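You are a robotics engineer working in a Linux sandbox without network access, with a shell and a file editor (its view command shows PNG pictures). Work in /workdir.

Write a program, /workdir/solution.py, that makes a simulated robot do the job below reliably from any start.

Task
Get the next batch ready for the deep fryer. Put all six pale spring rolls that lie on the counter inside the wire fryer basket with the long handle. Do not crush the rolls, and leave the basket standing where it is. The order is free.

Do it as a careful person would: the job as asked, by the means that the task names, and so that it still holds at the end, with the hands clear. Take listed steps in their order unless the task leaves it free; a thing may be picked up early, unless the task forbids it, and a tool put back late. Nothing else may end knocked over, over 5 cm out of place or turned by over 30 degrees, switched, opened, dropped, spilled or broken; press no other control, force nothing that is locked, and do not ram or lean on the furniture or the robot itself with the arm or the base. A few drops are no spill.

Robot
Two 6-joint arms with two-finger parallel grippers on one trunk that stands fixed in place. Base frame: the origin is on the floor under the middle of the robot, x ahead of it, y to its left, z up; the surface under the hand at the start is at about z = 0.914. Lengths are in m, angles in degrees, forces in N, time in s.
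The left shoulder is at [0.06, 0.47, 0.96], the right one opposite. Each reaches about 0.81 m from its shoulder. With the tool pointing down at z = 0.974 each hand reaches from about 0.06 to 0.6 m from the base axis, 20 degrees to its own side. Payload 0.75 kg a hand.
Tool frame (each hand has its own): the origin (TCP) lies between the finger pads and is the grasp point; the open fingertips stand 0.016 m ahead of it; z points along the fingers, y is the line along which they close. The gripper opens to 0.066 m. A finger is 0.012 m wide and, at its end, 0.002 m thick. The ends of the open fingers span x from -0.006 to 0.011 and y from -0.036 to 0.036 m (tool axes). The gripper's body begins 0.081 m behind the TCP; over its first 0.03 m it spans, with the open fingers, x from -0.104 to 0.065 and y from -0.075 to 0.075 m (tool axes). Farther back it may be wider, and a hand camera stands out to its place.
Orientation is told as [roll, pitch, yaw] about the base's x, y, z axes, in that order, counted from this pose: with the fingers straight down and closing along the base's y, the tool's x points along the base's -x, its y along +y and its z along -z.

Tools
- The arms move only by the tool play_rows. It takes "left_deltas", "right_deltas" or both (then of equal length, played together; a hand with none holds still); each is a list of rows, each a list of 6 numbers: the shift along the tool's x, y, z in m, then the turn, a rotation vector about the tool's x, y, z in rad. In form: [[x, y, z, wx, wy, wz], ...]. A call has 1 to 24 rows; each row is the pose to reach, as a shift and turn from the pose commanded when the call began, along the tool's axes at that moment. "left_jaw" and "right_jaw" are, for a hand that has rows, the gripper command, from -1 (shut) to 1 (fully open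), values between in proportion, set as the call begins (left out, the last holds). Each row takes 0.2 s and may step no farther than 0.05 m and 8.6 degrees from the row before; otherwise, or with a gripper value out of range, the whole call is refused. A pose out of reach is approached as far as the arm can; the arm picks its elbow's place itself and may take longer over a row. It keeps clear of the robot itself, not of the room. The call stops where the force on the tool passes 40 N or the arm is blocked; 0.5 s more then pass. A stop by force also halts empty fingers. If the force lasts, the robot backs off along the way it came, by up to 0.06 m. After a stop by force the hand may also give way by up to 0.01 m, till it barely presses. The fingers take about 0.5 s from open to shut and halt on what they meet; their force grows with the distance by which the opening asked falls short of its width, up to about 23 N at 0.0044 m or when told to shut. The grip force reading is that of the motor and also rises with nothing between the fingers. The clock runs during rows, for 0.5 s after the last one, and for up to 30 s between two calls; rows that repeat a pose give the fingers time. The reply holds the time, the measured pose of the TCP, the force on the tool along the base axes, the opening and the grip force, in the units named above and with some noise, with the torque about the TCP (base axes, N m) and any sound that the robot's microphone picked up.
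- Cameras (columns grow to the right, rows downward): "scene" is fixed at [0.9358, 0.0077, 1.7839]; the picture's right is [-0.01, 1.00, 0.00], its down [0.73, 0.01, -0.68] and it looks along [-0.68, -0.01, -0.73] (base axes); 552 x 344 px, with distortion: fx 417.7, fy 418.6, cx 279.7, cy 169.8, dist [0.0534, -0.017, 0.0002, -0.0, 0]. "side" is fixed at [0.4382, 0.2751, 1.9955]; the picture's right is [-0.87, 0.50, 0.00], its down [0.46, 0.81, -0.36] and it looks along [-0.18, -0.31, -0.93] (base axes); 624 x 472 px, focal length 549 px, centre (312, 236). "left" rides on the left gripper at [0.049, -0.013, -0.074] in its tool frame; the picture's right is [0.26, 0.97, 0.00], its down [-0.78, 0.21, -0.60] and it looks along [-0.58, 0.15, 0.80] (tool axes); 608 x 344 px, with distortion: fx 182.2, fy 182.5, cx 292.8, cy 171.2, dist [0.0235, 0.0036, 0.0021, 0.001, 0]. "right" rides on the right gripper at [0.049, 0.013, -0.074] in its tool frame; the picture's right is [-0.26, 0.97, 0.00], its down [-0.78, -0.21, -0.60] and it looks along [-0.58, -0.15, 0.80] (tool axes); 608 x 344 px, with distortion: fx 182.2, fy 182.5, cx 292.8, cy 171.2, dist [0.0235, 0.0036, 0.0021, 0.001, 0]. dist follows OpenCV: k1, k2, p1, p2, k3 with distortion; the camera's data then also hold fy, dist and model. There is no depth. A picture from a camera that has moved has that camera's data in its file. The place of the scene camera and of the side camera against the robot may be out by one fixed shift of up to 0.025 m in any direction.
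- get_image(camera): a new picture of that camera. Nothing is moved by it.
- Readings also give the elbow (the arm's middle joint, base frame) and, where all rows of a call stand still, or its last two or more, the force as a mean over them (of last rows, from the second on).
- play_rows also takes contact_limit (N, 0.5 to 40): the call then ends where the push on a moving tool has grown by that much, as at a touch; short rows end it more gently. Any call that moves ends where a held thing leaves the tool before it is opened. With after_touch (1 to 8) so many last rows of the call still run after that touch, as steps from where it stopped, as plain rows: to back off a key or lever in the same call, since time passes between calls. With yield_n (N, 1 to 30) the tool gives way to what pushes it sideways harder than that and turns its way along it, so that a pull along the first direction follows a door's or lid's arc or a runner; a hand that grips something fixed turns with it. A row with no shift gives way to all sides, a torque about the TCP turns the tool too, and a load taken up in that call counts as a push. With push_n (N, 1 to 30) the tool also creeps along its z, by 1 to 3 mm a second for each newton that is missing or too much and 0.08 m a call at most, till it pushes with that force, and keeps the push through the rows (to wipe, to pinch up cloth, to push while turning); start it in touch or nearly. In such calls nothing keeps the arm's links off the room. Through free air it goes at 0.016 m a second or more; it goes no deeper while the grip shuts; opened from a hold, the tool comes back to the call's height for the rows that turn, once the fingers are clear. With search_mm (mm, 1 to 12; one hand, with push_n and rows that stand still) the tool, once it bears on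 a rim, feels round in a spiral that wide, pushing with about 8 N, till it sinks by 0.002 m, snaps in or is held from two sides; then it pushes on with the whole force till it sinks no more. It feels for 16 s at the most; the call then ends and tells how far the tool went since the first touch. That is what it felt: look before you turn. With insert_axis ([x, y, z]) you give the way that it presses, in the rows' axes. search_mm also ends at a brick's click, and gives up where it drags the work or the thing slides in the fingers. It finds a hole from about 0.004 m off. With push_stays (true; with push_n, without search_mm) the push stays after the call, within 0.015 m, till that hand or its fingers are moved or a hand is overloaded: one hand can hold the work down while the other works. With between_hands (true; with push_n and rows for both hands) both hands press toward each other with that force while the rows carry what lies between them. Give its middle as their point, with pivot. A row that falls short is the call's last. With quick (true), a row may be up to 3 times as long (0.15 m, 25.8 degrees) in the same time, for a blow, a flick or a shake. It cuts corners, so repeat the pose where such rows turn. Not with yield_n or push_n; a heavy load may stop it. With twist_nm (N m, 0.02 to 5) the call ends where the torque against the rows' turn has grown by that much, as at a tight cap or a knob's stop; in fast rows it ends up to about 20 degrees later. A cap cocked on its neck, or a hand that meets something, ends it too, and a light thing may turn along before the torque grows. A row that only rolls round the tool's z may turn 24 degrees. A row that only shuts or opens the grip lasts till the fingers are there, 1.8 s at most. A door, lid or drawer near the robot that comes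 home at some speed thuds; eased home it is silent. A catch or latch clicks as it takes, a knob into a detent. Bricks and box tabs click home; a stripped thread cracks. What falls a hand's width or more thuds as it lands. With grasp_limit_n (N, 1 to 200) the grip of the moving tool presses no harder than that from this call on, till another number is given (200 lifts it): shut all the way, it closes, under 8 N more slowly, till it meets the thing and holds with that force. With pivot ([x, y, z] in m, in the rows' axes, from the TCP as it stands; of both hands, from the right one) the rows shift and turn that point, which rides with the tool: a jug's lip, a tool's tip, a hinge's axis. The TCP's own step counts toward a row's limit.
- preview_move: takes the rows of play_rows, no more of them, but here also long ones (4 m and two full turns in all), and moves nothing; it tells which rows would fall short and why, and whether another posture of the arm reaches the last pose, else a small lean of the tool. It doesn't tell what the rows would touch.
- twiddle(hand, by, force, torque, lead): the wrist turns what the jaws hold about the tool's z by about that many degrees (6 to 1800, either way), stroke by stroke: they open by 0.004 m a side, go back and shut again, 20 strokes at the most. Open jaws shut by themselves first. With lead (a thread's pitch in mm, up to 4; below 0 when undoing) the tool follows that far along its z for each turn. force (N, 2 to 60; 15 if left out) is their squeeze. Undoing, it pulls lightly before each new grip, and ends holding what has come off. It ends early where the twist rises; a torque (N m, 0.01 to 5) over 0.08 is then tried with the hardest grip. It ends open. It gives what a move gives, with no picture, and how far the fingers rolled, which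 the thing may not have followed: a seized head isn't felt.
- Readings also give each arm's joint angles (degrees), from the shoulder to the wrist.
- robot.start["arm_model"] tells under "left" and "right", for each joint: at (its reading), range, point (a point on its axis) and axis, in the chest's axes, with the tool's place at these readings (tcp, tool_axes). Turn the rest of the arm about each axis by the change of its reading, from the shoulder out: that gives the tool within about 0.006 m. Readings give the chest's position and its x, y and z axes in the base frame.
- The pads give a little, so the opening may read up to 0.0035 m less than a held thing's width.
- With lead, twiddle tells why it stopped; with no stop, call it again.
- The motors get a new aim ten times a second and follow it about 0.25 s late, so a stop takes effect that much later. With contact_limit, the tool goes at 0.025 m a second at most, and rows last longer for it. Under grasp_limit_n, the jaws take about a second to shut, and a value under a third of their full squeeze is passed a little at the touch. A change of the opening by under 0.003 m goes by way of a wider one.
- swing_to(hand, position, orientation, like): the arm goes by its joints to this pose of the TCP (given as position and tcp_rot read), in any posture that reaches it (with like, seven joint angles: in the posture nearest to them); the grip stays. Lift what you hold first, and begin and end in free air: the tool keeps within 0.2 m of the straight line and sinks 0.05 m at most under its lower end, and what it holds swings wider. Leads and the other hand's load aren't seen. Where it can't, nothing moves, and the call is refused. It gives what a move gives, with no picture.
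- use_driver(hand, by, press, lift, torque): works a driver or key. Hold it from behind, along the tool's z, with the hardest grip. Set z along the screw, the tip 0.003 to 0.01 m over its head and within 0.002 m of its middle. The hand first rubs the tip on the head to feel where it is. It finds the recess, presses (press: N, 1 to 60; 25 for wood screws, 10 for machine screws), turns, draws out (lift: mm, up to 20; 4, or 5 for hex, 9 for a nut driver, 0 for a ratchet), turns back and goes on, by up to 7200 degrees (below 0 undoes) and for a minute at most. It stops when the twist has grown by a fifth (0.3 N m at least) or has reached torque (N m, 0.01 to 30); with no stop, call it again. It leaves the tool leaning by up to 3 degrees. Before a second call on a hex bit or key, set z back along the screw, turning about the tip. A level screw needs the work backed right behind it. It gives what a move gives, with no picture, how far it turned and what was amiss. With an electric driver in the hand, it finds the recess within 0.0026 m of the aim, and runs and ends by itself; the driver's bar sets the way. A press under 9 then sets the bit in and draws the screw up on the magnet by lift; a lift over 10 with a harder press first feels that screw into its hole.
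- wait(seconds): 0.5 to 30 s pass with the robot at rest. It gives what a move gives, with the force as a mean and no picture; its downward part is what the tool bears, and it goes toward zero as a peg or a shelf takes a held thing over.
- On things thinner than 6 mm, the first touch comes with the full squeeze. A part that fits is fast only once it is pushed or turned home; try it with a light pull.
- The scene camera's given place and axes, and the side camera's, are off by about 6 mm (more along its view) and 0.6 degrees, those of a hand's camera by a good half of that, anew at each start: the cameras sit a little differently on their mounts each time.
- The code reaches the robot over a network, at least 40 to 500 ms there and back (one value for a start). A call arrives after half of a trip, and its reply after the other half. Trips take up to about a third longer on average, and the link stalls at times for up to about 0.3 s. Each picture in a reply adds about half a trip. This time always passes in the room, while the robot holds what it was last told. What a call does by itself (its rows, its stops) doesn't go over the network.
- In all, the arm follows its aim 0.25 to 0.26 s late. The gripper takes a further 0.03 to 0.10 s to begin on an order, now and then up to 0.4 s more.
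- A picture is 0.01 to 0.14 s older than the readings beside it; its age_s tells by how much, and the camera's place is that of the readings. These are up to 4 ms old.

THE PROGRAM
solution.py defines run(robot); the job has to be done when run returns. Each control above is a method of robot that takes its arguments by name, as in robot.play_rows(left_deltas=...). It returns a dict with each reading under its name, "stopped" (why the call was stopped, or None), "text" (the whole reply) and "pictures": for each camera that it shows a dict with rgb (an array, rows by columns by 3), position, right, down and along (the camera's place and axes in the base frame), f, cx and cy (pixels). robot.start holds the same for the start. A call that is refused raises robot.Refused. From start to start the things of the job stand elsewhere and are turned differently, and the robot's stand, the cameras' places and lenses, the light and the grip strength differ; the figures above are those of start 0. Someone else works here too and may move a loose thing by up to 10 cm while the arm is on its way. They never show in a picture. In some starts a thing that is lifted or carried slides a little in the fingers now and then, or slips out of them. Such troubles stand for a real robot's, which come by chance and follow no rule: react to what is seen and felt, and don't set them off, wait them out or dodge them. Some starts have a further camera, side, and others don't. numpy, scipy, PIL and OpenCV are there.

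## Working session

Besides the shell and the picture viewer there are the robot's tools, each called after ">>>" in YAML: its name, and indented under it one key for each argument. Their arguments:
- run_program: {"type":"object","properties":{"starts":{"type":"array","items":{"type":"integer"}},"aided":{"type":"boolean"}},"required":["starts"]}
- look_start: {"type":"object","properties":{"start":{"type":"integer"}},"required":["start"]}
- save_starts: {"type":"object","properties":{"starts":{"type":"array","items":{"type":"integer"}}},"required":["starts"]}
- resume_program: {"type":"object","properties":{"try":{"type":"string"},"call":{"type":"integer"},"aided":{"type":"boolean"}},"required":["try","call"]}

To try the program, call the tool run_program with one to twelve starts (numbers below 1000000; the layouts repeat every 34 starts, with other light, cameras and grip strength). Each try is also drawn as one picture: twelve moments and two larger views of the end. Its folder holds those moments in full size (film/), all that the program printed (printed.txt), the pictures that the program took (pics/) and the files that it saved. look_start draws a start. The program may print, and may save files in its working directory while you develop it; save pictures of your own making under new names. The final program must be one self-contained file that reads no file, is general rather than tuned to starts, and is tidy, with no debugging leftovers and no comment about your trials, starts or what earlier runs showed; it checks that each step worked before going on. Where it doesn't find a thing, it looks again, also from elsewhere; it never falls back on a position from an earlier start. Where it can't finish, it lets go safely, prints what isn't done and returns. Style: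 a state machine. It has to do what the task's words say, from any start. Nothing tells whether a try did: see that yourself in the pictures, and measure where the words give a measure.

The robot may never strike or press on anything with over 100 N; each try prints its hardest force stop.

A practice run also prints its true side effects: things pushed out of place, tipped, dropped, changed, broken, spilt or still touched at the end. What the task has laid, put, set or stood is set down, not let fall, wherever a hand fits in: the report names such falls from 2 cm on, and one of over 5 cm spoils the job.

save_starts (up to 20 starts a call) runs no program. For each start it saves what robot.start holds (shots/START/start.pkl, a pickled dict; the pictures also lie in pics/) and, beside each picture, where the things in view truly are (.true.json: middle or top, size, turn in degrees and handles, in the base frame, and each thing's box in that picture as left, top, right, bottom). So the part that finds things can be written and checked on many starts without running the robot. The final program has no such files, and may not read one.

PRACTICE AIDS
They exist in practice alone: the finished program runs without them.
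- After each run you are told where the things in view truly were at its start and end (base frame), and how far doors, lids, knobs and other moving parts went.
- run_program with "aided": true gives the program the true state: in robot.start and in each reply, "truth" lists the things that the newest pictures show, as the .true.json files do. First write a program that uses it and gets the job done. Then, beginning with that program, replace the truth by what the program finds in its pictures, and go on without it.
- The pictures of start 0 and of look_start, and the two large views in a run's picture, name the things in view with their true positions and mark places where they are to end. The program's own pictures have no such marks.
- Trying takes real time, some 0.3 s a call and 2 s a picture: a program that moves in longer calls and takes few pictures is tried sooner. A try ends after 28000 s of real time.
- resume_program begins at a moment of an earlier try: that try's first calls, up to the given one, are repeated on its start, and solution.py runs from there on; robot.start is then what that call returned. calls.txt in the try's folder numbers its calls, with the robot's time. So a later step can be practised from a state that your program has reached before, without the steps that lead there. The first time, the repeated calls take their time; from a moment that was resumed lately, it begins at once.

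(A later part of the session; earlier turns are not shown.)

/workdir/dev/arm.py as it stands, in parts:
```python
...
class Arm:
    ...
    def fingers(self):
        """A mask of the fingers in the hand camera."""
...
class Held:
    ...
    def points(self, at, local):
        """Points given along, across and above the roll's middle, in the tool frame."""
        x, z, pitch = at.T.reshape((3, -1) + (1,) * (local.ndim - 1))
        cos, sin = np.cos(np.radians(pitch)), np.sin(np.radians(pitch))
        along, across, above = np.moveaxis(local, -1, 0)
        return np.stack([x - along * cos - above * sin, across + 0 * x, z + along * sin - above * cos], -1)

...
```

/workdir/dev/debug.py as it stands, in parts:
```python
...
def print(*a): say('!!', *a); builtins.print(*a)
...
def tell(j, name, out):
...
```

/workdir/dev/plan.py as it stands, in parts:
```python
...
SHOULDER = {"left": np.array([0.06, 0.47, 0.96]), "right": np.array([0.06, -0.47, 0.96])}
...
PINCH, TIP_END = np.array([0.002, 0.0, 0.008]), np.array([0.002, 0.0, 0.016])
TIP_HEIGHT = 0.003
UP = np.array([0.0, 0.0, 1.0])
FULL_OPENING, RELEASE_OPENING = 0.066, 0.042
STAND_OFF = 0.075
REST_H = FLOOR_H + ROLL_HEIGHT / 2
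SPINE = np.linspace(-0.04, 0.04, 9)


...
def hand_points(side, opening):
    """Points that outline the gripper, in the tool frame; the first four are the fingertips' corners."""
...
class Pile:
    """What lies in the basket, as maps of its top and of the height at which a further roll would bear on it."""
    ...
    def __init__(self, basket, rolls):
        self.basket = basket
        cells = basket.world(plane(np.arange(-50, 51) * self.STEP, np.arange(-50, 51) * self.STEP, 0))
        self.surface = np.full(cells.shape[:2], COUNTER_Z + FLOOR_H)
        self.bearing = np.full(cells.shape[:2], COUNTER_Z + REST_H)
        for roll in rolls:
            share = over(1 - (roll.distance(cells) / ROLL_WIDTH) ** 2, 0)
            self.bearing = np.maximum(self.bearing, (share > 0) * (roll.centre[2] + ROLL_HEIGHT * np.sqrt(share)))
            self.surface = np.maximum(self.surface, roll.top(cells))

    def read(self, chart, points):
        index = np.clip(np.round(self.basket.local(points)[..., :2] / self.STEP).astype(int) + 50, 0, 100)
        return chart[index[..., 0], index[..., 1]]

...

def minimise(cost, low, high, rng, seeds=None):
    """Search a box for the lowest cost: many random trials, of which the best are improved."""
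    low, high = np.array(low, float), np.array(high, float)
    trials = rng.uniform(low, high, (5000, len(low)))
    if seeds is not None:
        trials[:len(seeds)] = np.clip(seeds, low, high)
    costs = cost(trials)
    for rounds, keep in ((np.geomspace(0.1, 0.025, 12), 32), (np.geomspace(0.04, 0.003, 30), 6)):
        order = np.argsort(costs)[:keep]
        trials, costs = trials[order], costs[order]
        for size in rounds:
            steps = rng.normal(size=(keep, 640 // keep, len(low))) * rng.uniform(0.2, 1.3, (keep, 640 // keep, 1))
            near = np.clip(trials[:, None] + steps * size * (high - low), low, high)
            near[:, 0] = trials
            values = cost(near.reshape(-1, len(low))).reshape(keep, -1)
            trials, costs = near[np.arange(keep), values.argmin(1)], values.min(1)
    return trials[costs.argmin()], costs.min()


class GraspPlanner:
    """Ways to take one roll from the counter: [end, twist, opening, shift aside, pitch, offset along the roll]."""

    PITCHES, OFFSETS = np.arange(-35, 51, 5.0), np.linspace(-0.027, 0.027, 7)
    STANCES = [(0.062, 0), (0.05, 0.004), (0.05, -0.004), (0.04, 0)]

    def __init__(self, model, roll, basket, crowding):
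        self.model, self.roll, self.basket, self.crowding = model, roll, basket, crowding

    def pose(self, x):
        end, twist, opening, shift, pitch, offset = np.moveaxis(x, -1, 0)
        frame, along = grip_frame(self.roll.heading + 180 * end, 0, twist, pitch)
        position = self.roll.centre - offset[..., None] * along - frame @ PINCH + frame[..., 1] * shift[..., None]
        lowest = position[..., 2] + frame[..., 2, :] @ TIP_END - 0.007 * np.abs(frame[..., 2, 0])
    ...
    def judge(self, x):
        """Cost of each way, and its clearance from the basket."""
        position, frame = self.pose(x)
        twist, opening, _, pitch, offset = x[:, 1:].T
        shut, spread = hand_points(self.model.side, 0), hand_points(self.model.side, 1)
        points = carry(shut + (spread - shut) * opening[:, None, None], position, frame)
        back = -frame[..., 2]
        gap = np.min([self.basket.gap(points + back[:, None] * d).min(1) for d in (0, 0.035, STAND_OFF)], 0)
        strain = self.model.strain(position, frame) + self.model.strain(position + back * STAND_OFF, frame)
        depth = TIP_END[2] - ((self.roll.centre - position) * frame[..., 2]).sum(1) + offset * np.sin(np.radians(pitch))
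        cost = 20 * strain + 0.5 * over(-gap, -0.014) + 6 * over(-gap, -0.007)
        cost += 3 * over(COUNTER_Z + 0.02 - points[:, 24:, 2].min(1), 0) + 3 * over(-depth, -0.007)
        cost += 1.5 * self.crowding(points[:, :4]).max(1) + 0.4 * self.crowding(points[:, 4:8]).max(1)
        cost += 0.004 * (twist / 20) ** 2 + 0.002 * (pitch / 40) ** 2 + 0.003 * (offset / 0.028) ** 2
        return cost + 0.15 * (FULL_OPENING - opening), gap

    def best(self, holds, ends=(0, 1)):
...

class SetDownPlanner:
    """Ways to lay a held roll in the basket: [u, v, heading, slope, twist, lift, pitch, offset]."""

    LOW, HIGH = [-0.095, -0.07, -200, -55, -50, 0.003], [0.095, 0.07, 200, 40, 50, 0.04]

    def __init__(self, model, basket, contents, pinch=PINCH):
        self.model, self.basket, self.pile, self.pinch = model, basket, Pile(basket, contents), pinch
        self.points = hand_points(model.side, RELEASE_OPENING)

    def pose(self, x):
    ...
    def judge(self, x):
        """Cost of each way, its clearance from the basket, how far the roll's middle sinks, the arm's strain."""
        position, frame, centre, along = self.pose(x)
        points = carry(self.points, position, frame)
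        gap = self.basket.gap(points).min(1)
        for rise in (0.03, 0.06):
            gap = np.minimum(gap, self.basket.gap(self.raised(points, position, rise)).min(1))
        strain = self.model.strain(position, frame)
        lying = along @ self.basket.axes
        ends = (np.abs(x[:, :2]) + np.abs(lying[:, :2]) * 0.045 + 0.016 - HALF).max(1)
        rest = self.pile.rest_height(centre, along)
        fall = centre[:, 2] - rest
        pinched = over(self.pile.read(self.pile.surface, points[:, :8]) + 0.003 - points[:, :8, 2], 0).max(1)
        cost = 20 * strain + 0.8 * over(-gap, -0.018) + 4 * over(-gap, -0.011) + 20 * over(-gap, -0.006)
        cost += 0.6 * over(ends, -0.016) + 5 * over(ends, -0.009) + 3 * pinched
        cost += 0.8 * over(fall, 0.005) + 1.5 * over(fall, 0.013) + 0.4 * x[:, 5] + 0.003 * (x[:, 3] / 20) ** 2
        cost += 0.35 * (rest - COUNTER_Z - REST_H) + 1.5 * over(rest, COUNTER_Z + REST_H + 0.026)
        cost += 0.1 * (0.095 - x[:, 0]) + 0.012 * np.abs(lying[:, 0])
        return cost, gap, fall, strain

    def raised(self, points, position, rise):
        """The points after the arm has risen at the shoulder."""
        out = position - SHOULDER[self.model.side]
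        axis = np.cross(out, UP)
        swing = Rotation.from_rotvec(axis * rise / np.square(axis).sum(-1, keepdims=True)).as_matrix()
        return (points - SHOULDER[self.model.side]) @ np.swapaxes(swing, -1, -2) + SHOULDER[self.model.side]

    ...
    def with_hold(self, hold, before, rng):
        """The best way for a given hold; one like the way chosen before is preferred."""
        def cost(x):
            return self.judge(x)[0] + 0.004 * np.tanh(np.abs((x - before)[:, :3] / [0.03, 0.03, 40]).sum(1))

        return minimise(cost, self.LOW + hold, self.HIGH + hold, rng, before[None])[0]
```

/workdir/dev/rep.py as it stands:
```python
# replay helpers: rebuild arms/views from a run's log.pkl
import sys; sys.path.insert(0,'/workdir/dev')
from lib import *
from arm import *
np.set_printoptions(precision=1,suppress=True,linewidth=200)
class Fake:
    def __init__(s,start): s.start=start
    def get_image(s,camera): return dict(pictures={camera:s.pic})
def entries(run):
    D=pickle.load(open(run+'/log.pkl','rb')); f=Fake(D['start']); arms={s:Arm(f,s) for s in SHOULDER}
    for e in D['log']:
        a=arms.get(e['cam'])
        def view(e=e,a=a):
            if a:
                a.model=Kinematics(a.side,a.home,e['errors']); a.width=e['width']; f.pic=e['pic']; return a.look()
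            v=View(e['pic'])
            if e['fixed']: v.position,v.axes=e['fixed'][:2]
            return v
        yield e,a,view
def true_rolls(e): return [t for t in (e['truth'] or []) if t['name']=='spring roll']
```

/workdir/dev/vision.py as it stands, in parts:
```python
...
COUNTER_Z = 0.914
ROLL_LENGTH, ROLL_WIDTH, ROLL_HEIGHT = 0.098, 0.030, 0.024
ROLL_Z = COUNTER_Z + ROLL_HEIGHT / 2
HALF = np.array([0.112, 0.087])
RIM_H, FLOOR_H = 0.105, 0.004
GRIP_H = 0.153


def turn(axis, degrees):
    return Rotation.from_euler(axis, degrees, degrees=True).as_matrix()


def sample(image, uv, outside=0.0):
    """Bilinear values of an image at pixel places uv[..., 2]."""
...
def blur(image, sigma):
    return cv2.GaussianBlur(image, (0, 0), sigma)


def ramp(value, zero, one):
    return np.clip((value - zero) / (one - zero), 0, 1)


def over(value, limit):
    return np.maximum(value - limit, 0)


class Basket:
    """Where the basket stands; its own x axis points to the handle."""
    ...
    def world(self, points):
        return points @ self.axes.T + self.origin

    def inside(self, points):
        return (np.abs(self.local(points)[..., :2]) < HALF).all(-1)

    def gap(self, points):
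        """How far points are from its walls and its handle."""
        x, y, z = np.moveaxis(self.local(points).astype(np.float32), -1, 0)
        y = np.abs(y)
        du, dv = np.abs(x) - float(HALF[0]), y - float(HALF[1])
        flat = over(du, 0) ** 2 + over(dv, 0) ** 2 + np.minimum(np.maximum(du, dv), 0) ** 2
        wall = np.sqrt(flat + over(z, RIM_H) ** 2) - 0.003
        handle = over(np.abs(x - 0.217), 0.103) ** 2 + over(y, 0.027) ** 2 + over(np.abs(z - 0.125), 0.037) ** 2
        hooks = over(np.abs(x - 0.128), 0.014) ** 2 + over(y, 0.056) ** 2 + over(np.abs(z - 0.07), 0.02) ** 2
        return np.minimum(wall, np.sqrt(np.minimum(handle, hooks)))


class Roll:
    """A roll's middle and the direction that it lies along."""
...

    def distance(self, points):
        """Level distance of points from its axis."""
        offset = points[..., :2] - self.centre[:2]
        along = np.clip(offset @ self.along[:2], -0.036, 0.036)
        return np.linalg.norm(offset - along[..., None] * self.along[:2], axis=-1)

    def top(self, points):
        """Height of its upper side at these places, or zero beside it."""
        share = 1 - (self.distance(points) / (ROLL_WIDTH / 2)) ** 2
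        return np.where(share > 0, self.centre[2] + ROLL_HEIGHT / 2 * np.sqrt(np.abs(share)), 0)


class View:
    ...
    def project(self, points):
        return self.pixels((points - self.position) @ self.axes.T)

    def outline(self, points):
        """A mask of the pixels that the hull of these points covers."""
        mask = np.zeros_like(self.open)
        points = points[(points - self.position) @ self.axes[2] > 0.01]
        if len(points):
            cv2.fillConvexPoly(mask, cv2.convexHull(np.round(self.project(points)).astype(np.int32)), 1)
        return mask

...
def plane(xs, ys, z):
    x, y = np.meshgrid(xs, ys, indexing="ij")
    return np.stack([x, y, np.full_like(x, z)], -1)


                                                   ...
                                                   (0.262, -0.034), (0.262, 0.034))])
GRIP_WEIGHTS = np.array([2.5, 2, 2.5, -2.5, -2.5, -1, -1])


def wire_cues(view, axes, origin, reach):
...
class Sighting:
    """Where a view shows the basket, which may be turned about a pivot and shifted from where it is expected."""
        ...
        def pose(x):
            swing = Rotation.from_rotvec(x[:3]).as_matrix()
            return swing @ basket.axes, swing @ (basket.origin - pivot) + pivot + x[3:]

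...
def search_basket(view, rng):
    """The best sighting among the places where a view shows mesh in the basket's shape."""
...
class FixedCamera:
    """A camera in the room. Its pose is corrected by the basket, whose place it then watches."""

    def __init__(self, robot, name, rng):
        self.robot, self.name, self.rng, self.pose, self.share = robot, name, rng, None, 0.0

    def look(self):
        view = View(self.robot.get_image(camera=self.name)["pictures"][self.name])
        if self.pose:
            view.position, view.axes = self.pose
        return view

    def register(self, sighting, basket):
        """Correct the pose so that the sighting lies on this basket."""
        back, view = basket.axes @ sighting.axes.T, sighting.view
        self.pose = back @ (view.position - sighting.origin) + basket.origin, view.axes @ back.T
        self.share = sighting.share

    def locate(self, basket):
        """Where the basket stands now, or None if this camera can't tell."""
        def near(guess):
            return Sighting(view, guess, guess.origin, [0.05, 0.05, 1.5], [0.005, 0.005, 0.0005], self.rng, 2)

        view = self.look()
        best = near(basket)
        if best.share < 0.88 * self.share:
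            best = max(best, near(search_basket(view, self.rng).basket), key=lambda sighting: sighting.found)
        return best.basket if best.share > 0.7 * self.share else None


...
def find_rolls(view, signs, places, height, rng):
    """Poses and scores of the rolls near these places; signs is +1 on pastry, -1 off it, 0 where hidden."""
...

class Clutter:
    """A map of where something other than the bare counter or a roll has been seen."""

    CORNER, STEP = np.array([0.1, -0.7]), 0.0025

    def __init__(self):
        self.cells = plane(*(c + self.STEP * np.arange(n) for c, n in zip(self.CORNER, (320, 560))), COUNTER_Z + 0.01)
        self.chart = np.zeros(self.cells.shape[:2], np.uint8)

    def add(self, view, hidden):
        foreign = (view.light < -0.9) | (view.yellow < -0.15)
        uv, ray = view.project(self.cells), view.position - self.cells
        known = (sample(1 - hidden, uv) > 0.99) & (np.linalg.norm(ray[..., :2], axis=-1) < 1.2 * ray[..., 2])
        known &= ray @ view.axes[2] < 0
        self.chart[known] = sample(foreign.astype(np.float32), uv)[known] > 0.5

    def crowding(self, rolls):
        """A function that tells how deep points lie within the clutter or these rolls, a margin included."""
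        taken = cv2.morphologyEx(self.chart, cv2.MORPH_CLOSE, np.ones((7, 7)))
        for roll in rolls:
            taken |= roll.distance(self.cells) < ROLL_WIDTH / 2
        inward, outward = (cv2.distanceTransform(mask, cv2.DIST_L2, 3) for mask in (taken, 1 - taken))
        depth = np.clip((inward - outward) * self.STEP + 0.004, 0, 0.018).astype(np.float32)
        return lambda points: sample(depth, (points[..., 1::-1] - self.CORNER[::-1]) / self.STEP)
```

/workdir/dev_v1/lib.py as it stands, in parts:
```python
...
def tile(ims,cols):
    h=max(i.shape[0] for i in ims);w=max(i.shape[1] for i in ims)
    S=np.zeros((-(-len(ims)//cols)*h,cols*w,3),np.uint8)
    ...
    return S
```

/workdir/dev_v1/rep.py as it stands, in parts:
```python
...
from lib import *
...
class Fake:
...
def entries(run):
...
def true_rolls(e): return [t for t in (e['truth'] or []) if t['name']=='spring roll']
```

View /workdir/dev/c.png

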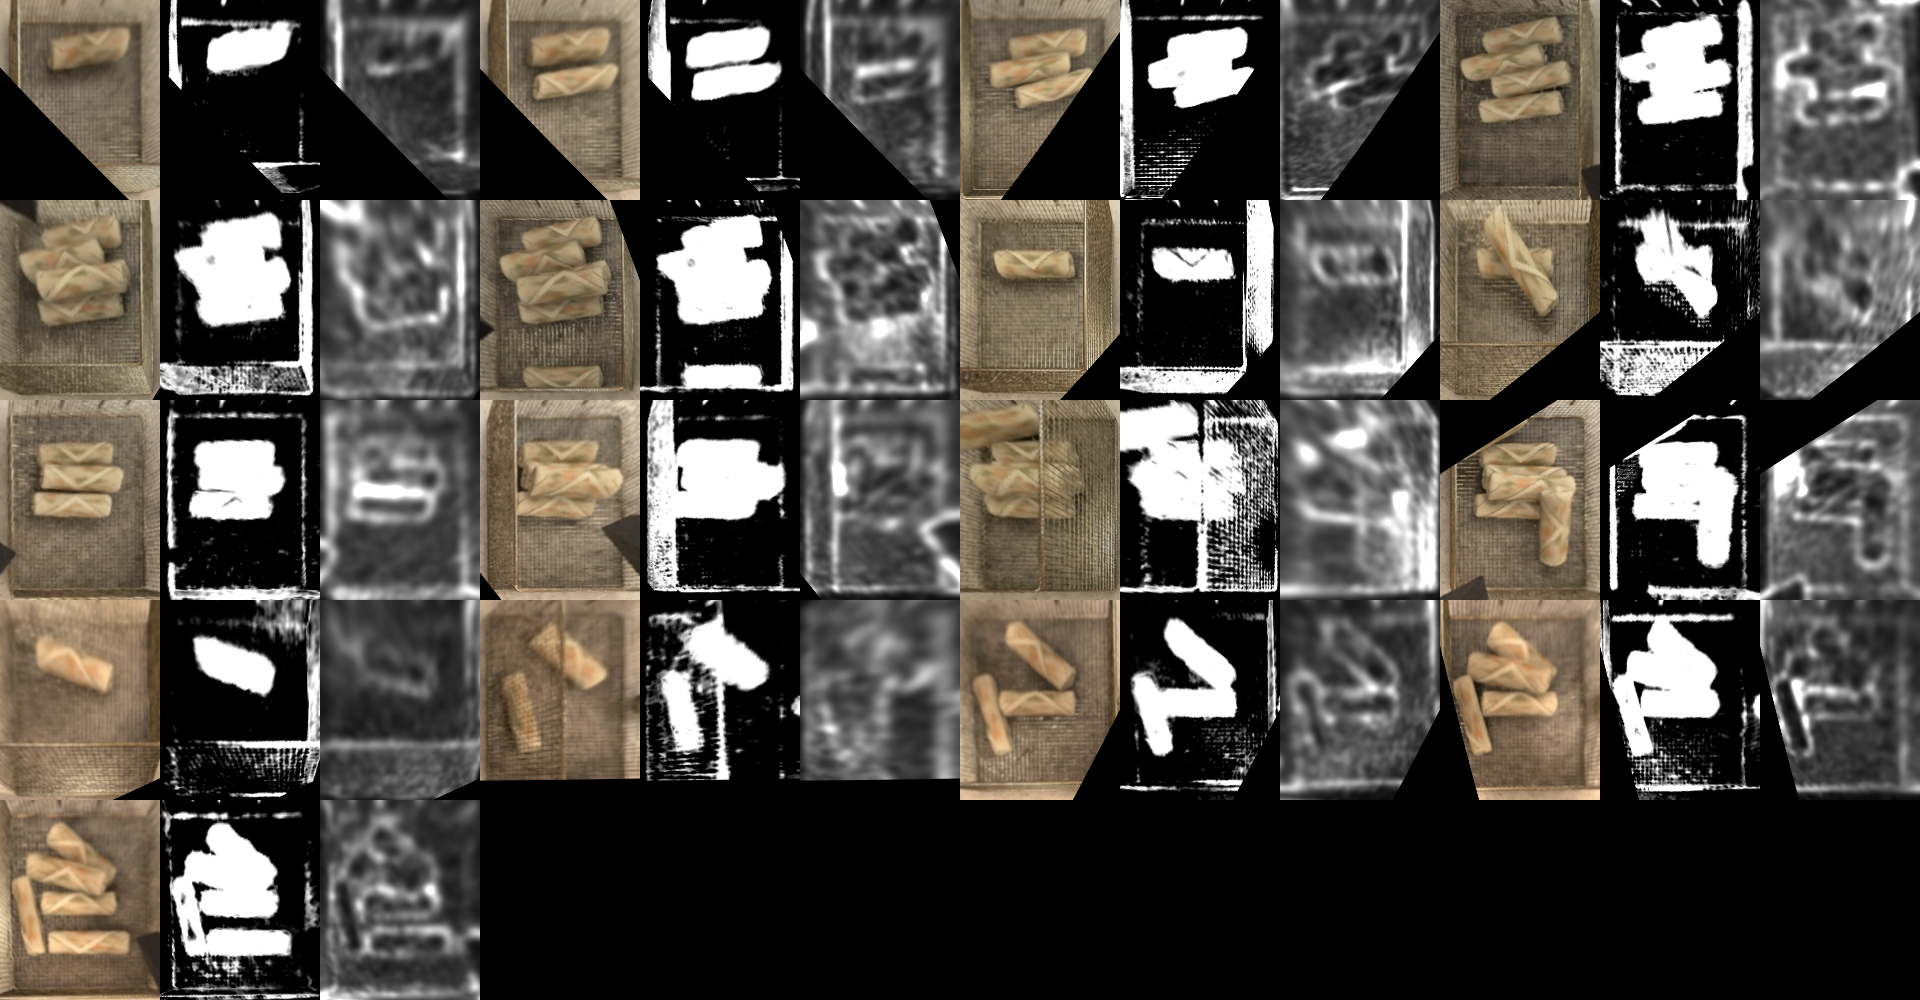

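```bash
cd /workdir; rm -rf dev_v2; mkdir dev_v2; cp dev/*.py dev_v2/; python3 - <<'E'
import re
p='/workdir/dev/vision.py'; s=open(p).read()
def rep(a,b):
    global s
    assert s.count(a)==1,(s.count(a),a); s=s.replace(a,b)
rep('''GRIP_H = 0.153

''','''GRIP_H = 0.153
UP = np.array([0.0, 0.0, 1.0])
SPINE = np.linspace(-0.04, 0.04, 9)
ROLL_BODY = np.array([[end * length, size * 0.014 * np.cos(angle), size * 0.012 * np.sin(angle)]
                      for end in (-1, 1) for length, size in ((0.043, 1), (0.049, 0.7))
                      for angle in np.radians(range(0, 360, 30))])

''')
rep('''    def gap(self, points):
        """How far points are from its walls and its handle."""''','''    def corners(self, height, inset=0.0):
        return self.world(np.array([[*(HALF - inset) * (u, v), height] for u in (-1, 1) for v in (-1, 1)]))

    def distance(self, other):
        """How far its corners are from those of another placing of it."""
        return np.linalg.norm(self.corners(0, 0.025) - other.corners(0, 0.025), axis=1).max()

    def gap(self, points):
        """How far points are from its walls and its handle."""''')
rep('''    def distance(self, points):
        """Level distance of points from its axis."""''','''    def spine(self):
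        return self.centre + SPINE[:, None] * self.along

    def body(self, scale=1.0):
        return (ROLL_BODY * scale) @ np.array([self.along, self.along[[1, 0, 2]] * [-1, 1, 0], UP]) + self.centre

    def distance(self, points):
        """Level distance of points from its axis."""''')
rep('''    """A camera in the room. Its pose is corrected by the basket, whose place it then watches."""

    def __init__(self, robot, name, rng):
        self.robot, self.name, self.rng, self.pose, self.share = robot, name, rng, None, 0.0
''','''    """A camera in the room. Its pose is corrected by the basket, whose place it then watches."""

    def __init__(self, robot, name, rng):
        self.robot, self.name, self.rng = robot, name, rng
        self.pose, self.basket, self.share = None, None, 0.0
''')
rep('''        self.share = sighting.share

    def locate(self, basket):
        """Where the basket stands now, or None if this camera can't tell."""
        def near(guess):
            return Sighting(view, guess, guess.origin, [0.05, 0.05, 1.5], [0.005, 0.005, 0.0005], self.rng, 2)

        view = self.look()
        best = near(basket)
        if best.share < 0.88 * self.share:
            best = max(best, near(search_basket(view, self.rng).basket), key=lambda sighting: sighting.found)
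        return best.basket if best.share > 0.7 * self.share else None
''','''        self.basket, self.share = basket, sighting.share

    def watch(self, view):
        """Whether the basket has moved since this camera last saw it, or None if the view doesn't tell."""
        def near(guess):
            return Sighting(view, guess, guess.origin, [0.05, 0.05, 1.5], [0.005, 0.005, 0.0005], self.rng, 2)

        if self.share < BASKET_SHARE:
            return None
        best = near(self.basket)
        if best.share < 0.88 * self.share:
            other = near(search_basket(view, self.rng).basket)
            best = other if other.found > 1.25 * best.found else best
        if best.share < 0.75 * self.share:
            return None
        moved = bool(best.basket.distance(self.basket) > 0.006)
        self.basket = best.basket if moved else self.basket
        return moved
''')
rep('''GRIP_WEIGHTS = np.array([2.5, 2, 2.5, -2.5, -2.5, -1, -1])
''','''GRIP_WEIGHTS = np.array([2.5, 2, 2.5, -2.5, -2.5, -1, -1])
BASKET_SHARE = 0.38
''')
i=s.index('class Clutter:')
s=s[:i]+'''def trace_roll(view, signs, guess, rng):
    """The roll near a guess whose outline covers the most pastry and the least else."""
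    def gain(roll):
        drift = np.linalg.norm(roll.spine() - guess.spine(), axis=1).mean()
        return cv2.sumElems(view.outline(roll.body()) * signs)[0] - 2 * area * drift

    area = view.outline(guess.body()).sum()
    best, most = guess, gain(guess)
    for size in np.geomspace(1, 0.12, 350):
        step = rng.normal(size=3) * size
        roll = Roll(best.centre + step * [0.007, 0.007, 0], best.heading + 8 * step[2])
        value = gain(roll)
        if value > most:
            best, most = roll, value
    return best


def stands_out(view, signs, roll):
    """Whether a good part of this roll is in sight, as pastry with little of it round about."""
    inner = view.outline(roll.body())
    ring = view.outline(roll.body([1.2, 1.7, 1.7])) - inner
    on, off = ((mask * signs).sum() / ((mask * np.abs(signs)).sum() + 1) for mask in (inner, ring))
    return on > 0.6 and off < -0.3 and sample(signs, view.project(roll.spine())).mean() > 0.35


class Counter:
    """Maps of where the counter has been seen bare, and where something other than a roll has been seen on it."""

    CORNER, STEP = np.array([0.1, -0.7]), 0.0025

    def __init__(self):
        self.cells = plane(*(c + self.STEP * np.arange(n) for c, n in zip(self.CORNER, (320, 560))), COUNTER_Z + 0.01)
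        self.bare, self.cluttered = np.zeros((2, *self.cells.shape[:2]), np.uint8)

    def add(self, view, hidden):
        uv, ray = view.project(self.cells), view.position - self.cells
        known = (sample(1 - hidden, uv) > 0.99) & (np.linalg.norm(ray[..., :2], axis=-1) < 1.2 * ray[..., 2])
        known &= ray @ view.axes[2] < 0
        foreign = (view.light < -0.9) | (view.yellow < -0.15)
        plain = (blur(view.light, 2) > -0.5) & (np.abs(blur(view.yellow, 2)) < 0.07)
        for chart, mask in ((self.cluttered, foreign), (self.bare, plain)):
            chart[known] = sample(mask.astype(np.float32), uv)[known] > 0.5

    def reader(self, chart):
        return lambda points: sample(chart.astype(np.float32), (points[..., 1::-1] - self.CORNER[::-1]) / self.STEP)

    def crowding(self, rolls):
        """A function that tells how deep points lie within the clutter or these rolls, a margin included."""
        taken = cv2.morphologyEx(self.cluttered, cv2.MORPH_CLOSE, np.ones((7, 7)))
        for roll in rolls:
            taken |= roll.distance(self.cells) < ROLL_WIDTH / 2
        inward, outward = (cv2.distanceTransform(mask, cv2.DIST_L2, 3) for mask in (taken, 1 - taken))
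        return self.reader(np.clip((inward - outward) * self.STEP + 0.004, 0, 0.018))

    def free_spots(self, rolls, basket):
        """Poses [x, y, heading] in which a roll would lie on the bare counter with room round it."""
        free = cv2.medianBlur(self.bare, 5) & ~basket.inside(self.cells) & (basket.gap(self.cells) > 0.025)
        for roll in rolls:
            free &= roll.distance(self.cells) > ROLL_WIDTH / 2
        room = self.reader(cv2.distanceTransform(free, cv2.DIST_L2, 3) * self.STEP)
        places, spots = self.cells[::6, ::6].reshape(-1, 3), []
        for heading in range(0, 180, 30):
            roomy = room(places[:, None] + Roll([0, 0, 0], heading).spine()).min(1) > 0.03
            spots += [(x, y, heading) for x, y, _ in places[roomy]]
        return np.array(spots).reshape(-1, 3)
'''
open(p,'w').write(s)

p='/workdir/dev/plan.py'; s=open(p).read()
rep('''UP = np.array([0.0, 0.0, 1.0])
''','')
rep('''SPINE = np.linspace(-0.04, 0.04, 9)
''','''UNSAFE = 0.3
''')
rep('''        cells = basket.world(plane(np.arange(-50, 51) * self.STEP, np.arange(-50, 51) * self.STEP, 0))
        self.surface = np.full(cells.shape[:2], COUNTER_Z + FLOOR_H)
        self.bearing = np.full(cells.shape[:2], COUNTER_Z + REST_H)
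        for roll in rolls:
            share = over(1 - (roll.distance(cells) / ROLL_WIDTH) ** 2, 0)
            self.bearing = np.maximum(self.bearing, (share > 0) * (roll.centre[2] + ROLL_HEIGHT * np.sqrt(share)))
            self.surface = np.maximum(self.surface, roll.top(cells))
''','''        self.cells = basket.world(plane(np.arange(-50, 51) * self.STEP, np.arange(-50, 51) * self.STEP, 0))
        self.surface = np.full(self.cells.shape[:2], COUNTER_Z + FLOOR_H)
        self.bearing = np.full(self.cells.shape[:2], COUNTER_Z + REST_H)
        self.rolls = [self.add(roll) for roll in rolls]

    def add(self, roll):
        """Let a roll come to rest on those before it; returns it at that height."""
        heights = np.min([self.read(self.bearing, roll.spine() + aside * np.cross(UP, roll.along))
                          for aside in (-0.005, 0, 0.005)], 0)
        roll = Roll([*roll.centre[:2], (heights[:5].max() + heights[4:].max()) / 2], roll.heading)
        share = over(1 - (roll.distance(self.cells) / ROLL_WIDTH) ** 2, 0)
        self.bearing = np.maximum(self.bearing, (share > 0) * (roll.centre[2] + ROLL_HEIGHT * np.sqrt(share)))
        self.surface = np.maximum(self.surface, roll.top(self.cells))
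        return roll
''')
rep('''def minimise(cost''','''def survey(view, hidden, basket, rolls, may_be_more, rng):
    """The rolls in the basket, moved to where a view from above shows them.

    Pastry that none of them accounts for is a further roll if there may be one, or else one that has rolled there.
    """
    def unexplained(others):
        return signs * (1 - np.max([hidden] + [view.outline(roll.body([1.02, 1.1, 1.1])) for roll in others], 0))

    def without(k):
        return unexplained(rolls[:k] + rolls[k + 1:])

    signs = view.signs(1 - view.outline(basket.corners(REST_H, 0.004)) * view.outline(basket.corners(RIM_H, 0.004)))
    places = basket.world(plane(np.arange(-0.096, 0.1, 0.006), np.arange(-0.072, 0.075, 0.006), REST_H)).reshape(-1, 3)
    for attempt in range(2):
        rolls = Pile(basket, rolls).rolls
        for k in reversed(range(len(rolls))):
            rolls[k] = trace_roll(view, without(k), rolls[k], rng)
        rest = unexplained(rolls)
        for stray in find_rolls(view, rest, places, COUNTER_Z + REST_H, rng)[:1 - attempt]:
            worth = (view.outline(stray.body()) * rest).sum()
            gains = [(view.outline(roll.body()) * without(k)).sum() for k, roll in enumerate(rolls)]
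            if min(gains, default=worth) < worth / 2 and not may_be_more:
                rolls[int(np.argmin(gains))] = stray
            elif may_be_more:
                rolls.append(stray)
    return rolls


def minimise(cost''')
rep('''    STANCES = [(0.062, 0), (0.05, 0.004), (0.05, -0.004), (0.04, 0)]
''','''    STANCES = [(0.062, 0), (0.05, 0.004), (0.05, -0.004), (0.04, 0), (0.04, 0.005), (0.04, -0.005)]
''')
rep('''        """Cost of each way, and its clearance from the basket."""
        position, frame = self.pose(x)
        twist, opening, _, pitch, offset = x[:, 1:].T
''','''        """Cost of each way, and its clearance from the basket; the fingertips alone may brush the mesh."""
        position, frame = self.pose(x)
        twist, opening, shift, pitch, offset = x[:, 1:].T
''')
rep('''        back = -frame[..., 2]
        gap = np.min([self.basket.gap(points + back[:, None] * d).min(1) for d in (0, 0.035, STAND_OFF)], 0)
''','''        back, brush = -frame[..., 2], 0.008 * ramp(shut[:, 2], -0.026, 0.016)
        gap = np.min([(self.basket.gap(points + back[:, None] * d) + brush).min(1) for d in (0, 0.035, STAND_OFF)], 0)
''')
rep('''        return cost + 0.15 * (FULL_OPENING - opening), gap
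''','''        cost += 0.15 * (FULL_OPENING - opening) + 2 * over(np.abs(shift) + 0.02 - opening / 2, 0)
        return cost + UNSAFE * ((gap < 0.003) | (strain > 0.006)), gap
''')
rep('''class SetDownPlanner:''','''def relay_spot(grasps, taker, spots, rng):
    """Where to lay a roll on the counter for the other arm to take it on: the cost, the hold and the roll there."""
    holds = [(pitch, 0) for pitch in range(-15, 46, 15)]
    reach = np.max([np.linalg.norm(spots[:, :2] - shoulder[:2], axis=1) for shoulder in SHOULDER.values()], 0)
    picks, options = grasps.best(holds)[1], [(np.inf, None, None)]
    for x, y, heading in spots[np.argsort(reach + rng.uniform(0, 0.06, len(spots)))[:30]]:
        spot = Roll([x, y, ROLL_Z], heading)
        puts, takes = (GraspPlanner(model, spot, grasps.basket, grasps.crowding).best(holds)[1]
                       for model in (grasps.model, taker))
        options.append(((picks + puts).min() + takes.min(), holds[(picks + puts).argmin()], spot))
    return min(options, key=lambda option: option[0])


class SetDownPlanner:''')
rep('''    def __init__(self, model, basket, contents, pinch=PINCH):
        self.model, self.basket, self.pile, self.pinch = model, basket, Pile(basket, contents), pinch
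        self.points = hand_points(model.side, RELEASE_OPENING)
''','''    def __init__(self, model, margin, basket, contents, pinch=PINCH):
        self.model, self.margin, self.basket, self.pinch = model, margin, basket, pinch
        self.pile, self.points = Pile(basket, contents), hand_points(model.side, RELEASE_OPENING)
''')
rep('''        gap = self.basket.gap(points).min(1)
        for rise in (0.03, 0.06):
            gap = np.minimum(gap, self.basket.gap(self.raised(points, position, rise)).min(1))
        strain''','''        gap = np.min([self.basket.gap(self.raised(points, position, rise)).min(1) for rise in (0, 0.03, 0.06)], 0)
        gap -= self.margin
        strain''')
rep('''4 * over(-gap, -0.011) + 20 * over(-gap, -0.006)''','''4 * over(-gap, -0.012) + 15 * over(-gap, -0.009)''')
rep('''        return cost, gap, fall, strain
''','''        return cost + UNSAFE * ((gap < 0.006) | (fall > 0.045) | (strain > 0.004)), gap, fall, strain
''')
rep('''        """The best way for a given hold; one like the way chosen before is preferred."""''','''        """The best way for a given hold, and its cost; one like the way chosen before is preferred."""''')
rep('''rng, before[None])[0]''','''rng, before[None])''')
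open(p,'w').write(s)
E
cat > dev/t_pile2.py <<'E'
from rep import *
import time
rng=np.random.default_rng(0); ims=[]
for run in sys.argv[1:]:
    laid=[]
    for e,a,view in entries('runs/'+run):
        if a and e['state']=='inspect':
            v=view(); b=Basket(*e['basket']); more=len(e['laid'])==len(laid)-(run[-2:]=='25' and e['n']>190)
            if not more: laid=laid+[Roll(*e['laid'][-1])]
            before=list(laid); t=time.time()
            laid=survey(v,a.fingers(),b,laid,more,rng); t=time.time()-t
            P=b.world(plane(np.arange(.125,-.125,-.0008),np.arange(.1,-.1,-.0008),.016))
            im=e['pic']['rgb'][:,:,::-1].copy()
            for L,col in((before,(255,0,0)),(Pile(b,laid).rolls,(0,255,0))):
                for r in L: cv2.polylines(im,[cv2.convexHull(np.round(v.project(r.body())*8).astype(np.int32))],True,col,1,cv2.LINE_AA,3)
            ims.append(sample(im,v.project(P)))
            T=[x for x in true_rolls(e) if b.inside(np.array(x['centre']))]
            out=[]
            for r in Pile(b,laid).rolls:
                x=min(T,key=lambda x:np.linalg.norm(x['centre']-r.centre)); d=(x['centre']-r.centre)*1e3
                out.append('%.0f/%.0f'%(np.linalg.norm(d[:2]),d[2]))
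            print(run,e['n'],len(T),more,*out,'%.1fs'%t)
cv2.imwrite('dev/c.png',tile(ims,6))
E
python3 dev/t_pile2.py 012_start2 012_start6 012_start25
```

```text
012_start2 61 1 False 2/1 0.3s
012_start2 91 2 False 1/1 6/2 0.5s
012_start2 120 3 False 4/1 5/2 2/-9 0.7s
012_start2 148 4 False 4/1 3/0 3/-9 3/-1 1.0s
012_start2 176 5 False 6/1 4/0 3/-6 2/-1 4/-0 1.2s
012_start2 203 6 False 5/1 3/0 2/-5 2/-1 2/-1 8/1 1.5s
012_start6 57 1 False 7/0 0.2s
012_start6 84 2 False 5/0 4/-2 0.5s
012_start6 136 3 False 5/0 5/2 5/0 0.7s
012_start6 164 4 False 5/0 6/2 7/-5 14/-2 0.8s
012_start6 193 5 False 4/0 6/2 4/-5 8/-3 20/-3 0.8s
012_start6 223 6 False 4/0 7/2 1/-6 16/-2 10/9 12/-12 0.9s
012_start25 71 1 False 6/1 0.3s
012_start25 183 2 True 4/1 0.3s
012_start25 212 3 False 2/1 6/0 0.6s
012_start25 239 4 False 3/1 24/0 22/2 0.9s
012_start25 266 5 False 3/1 27/0 19/2 19/-1 1.2s
```

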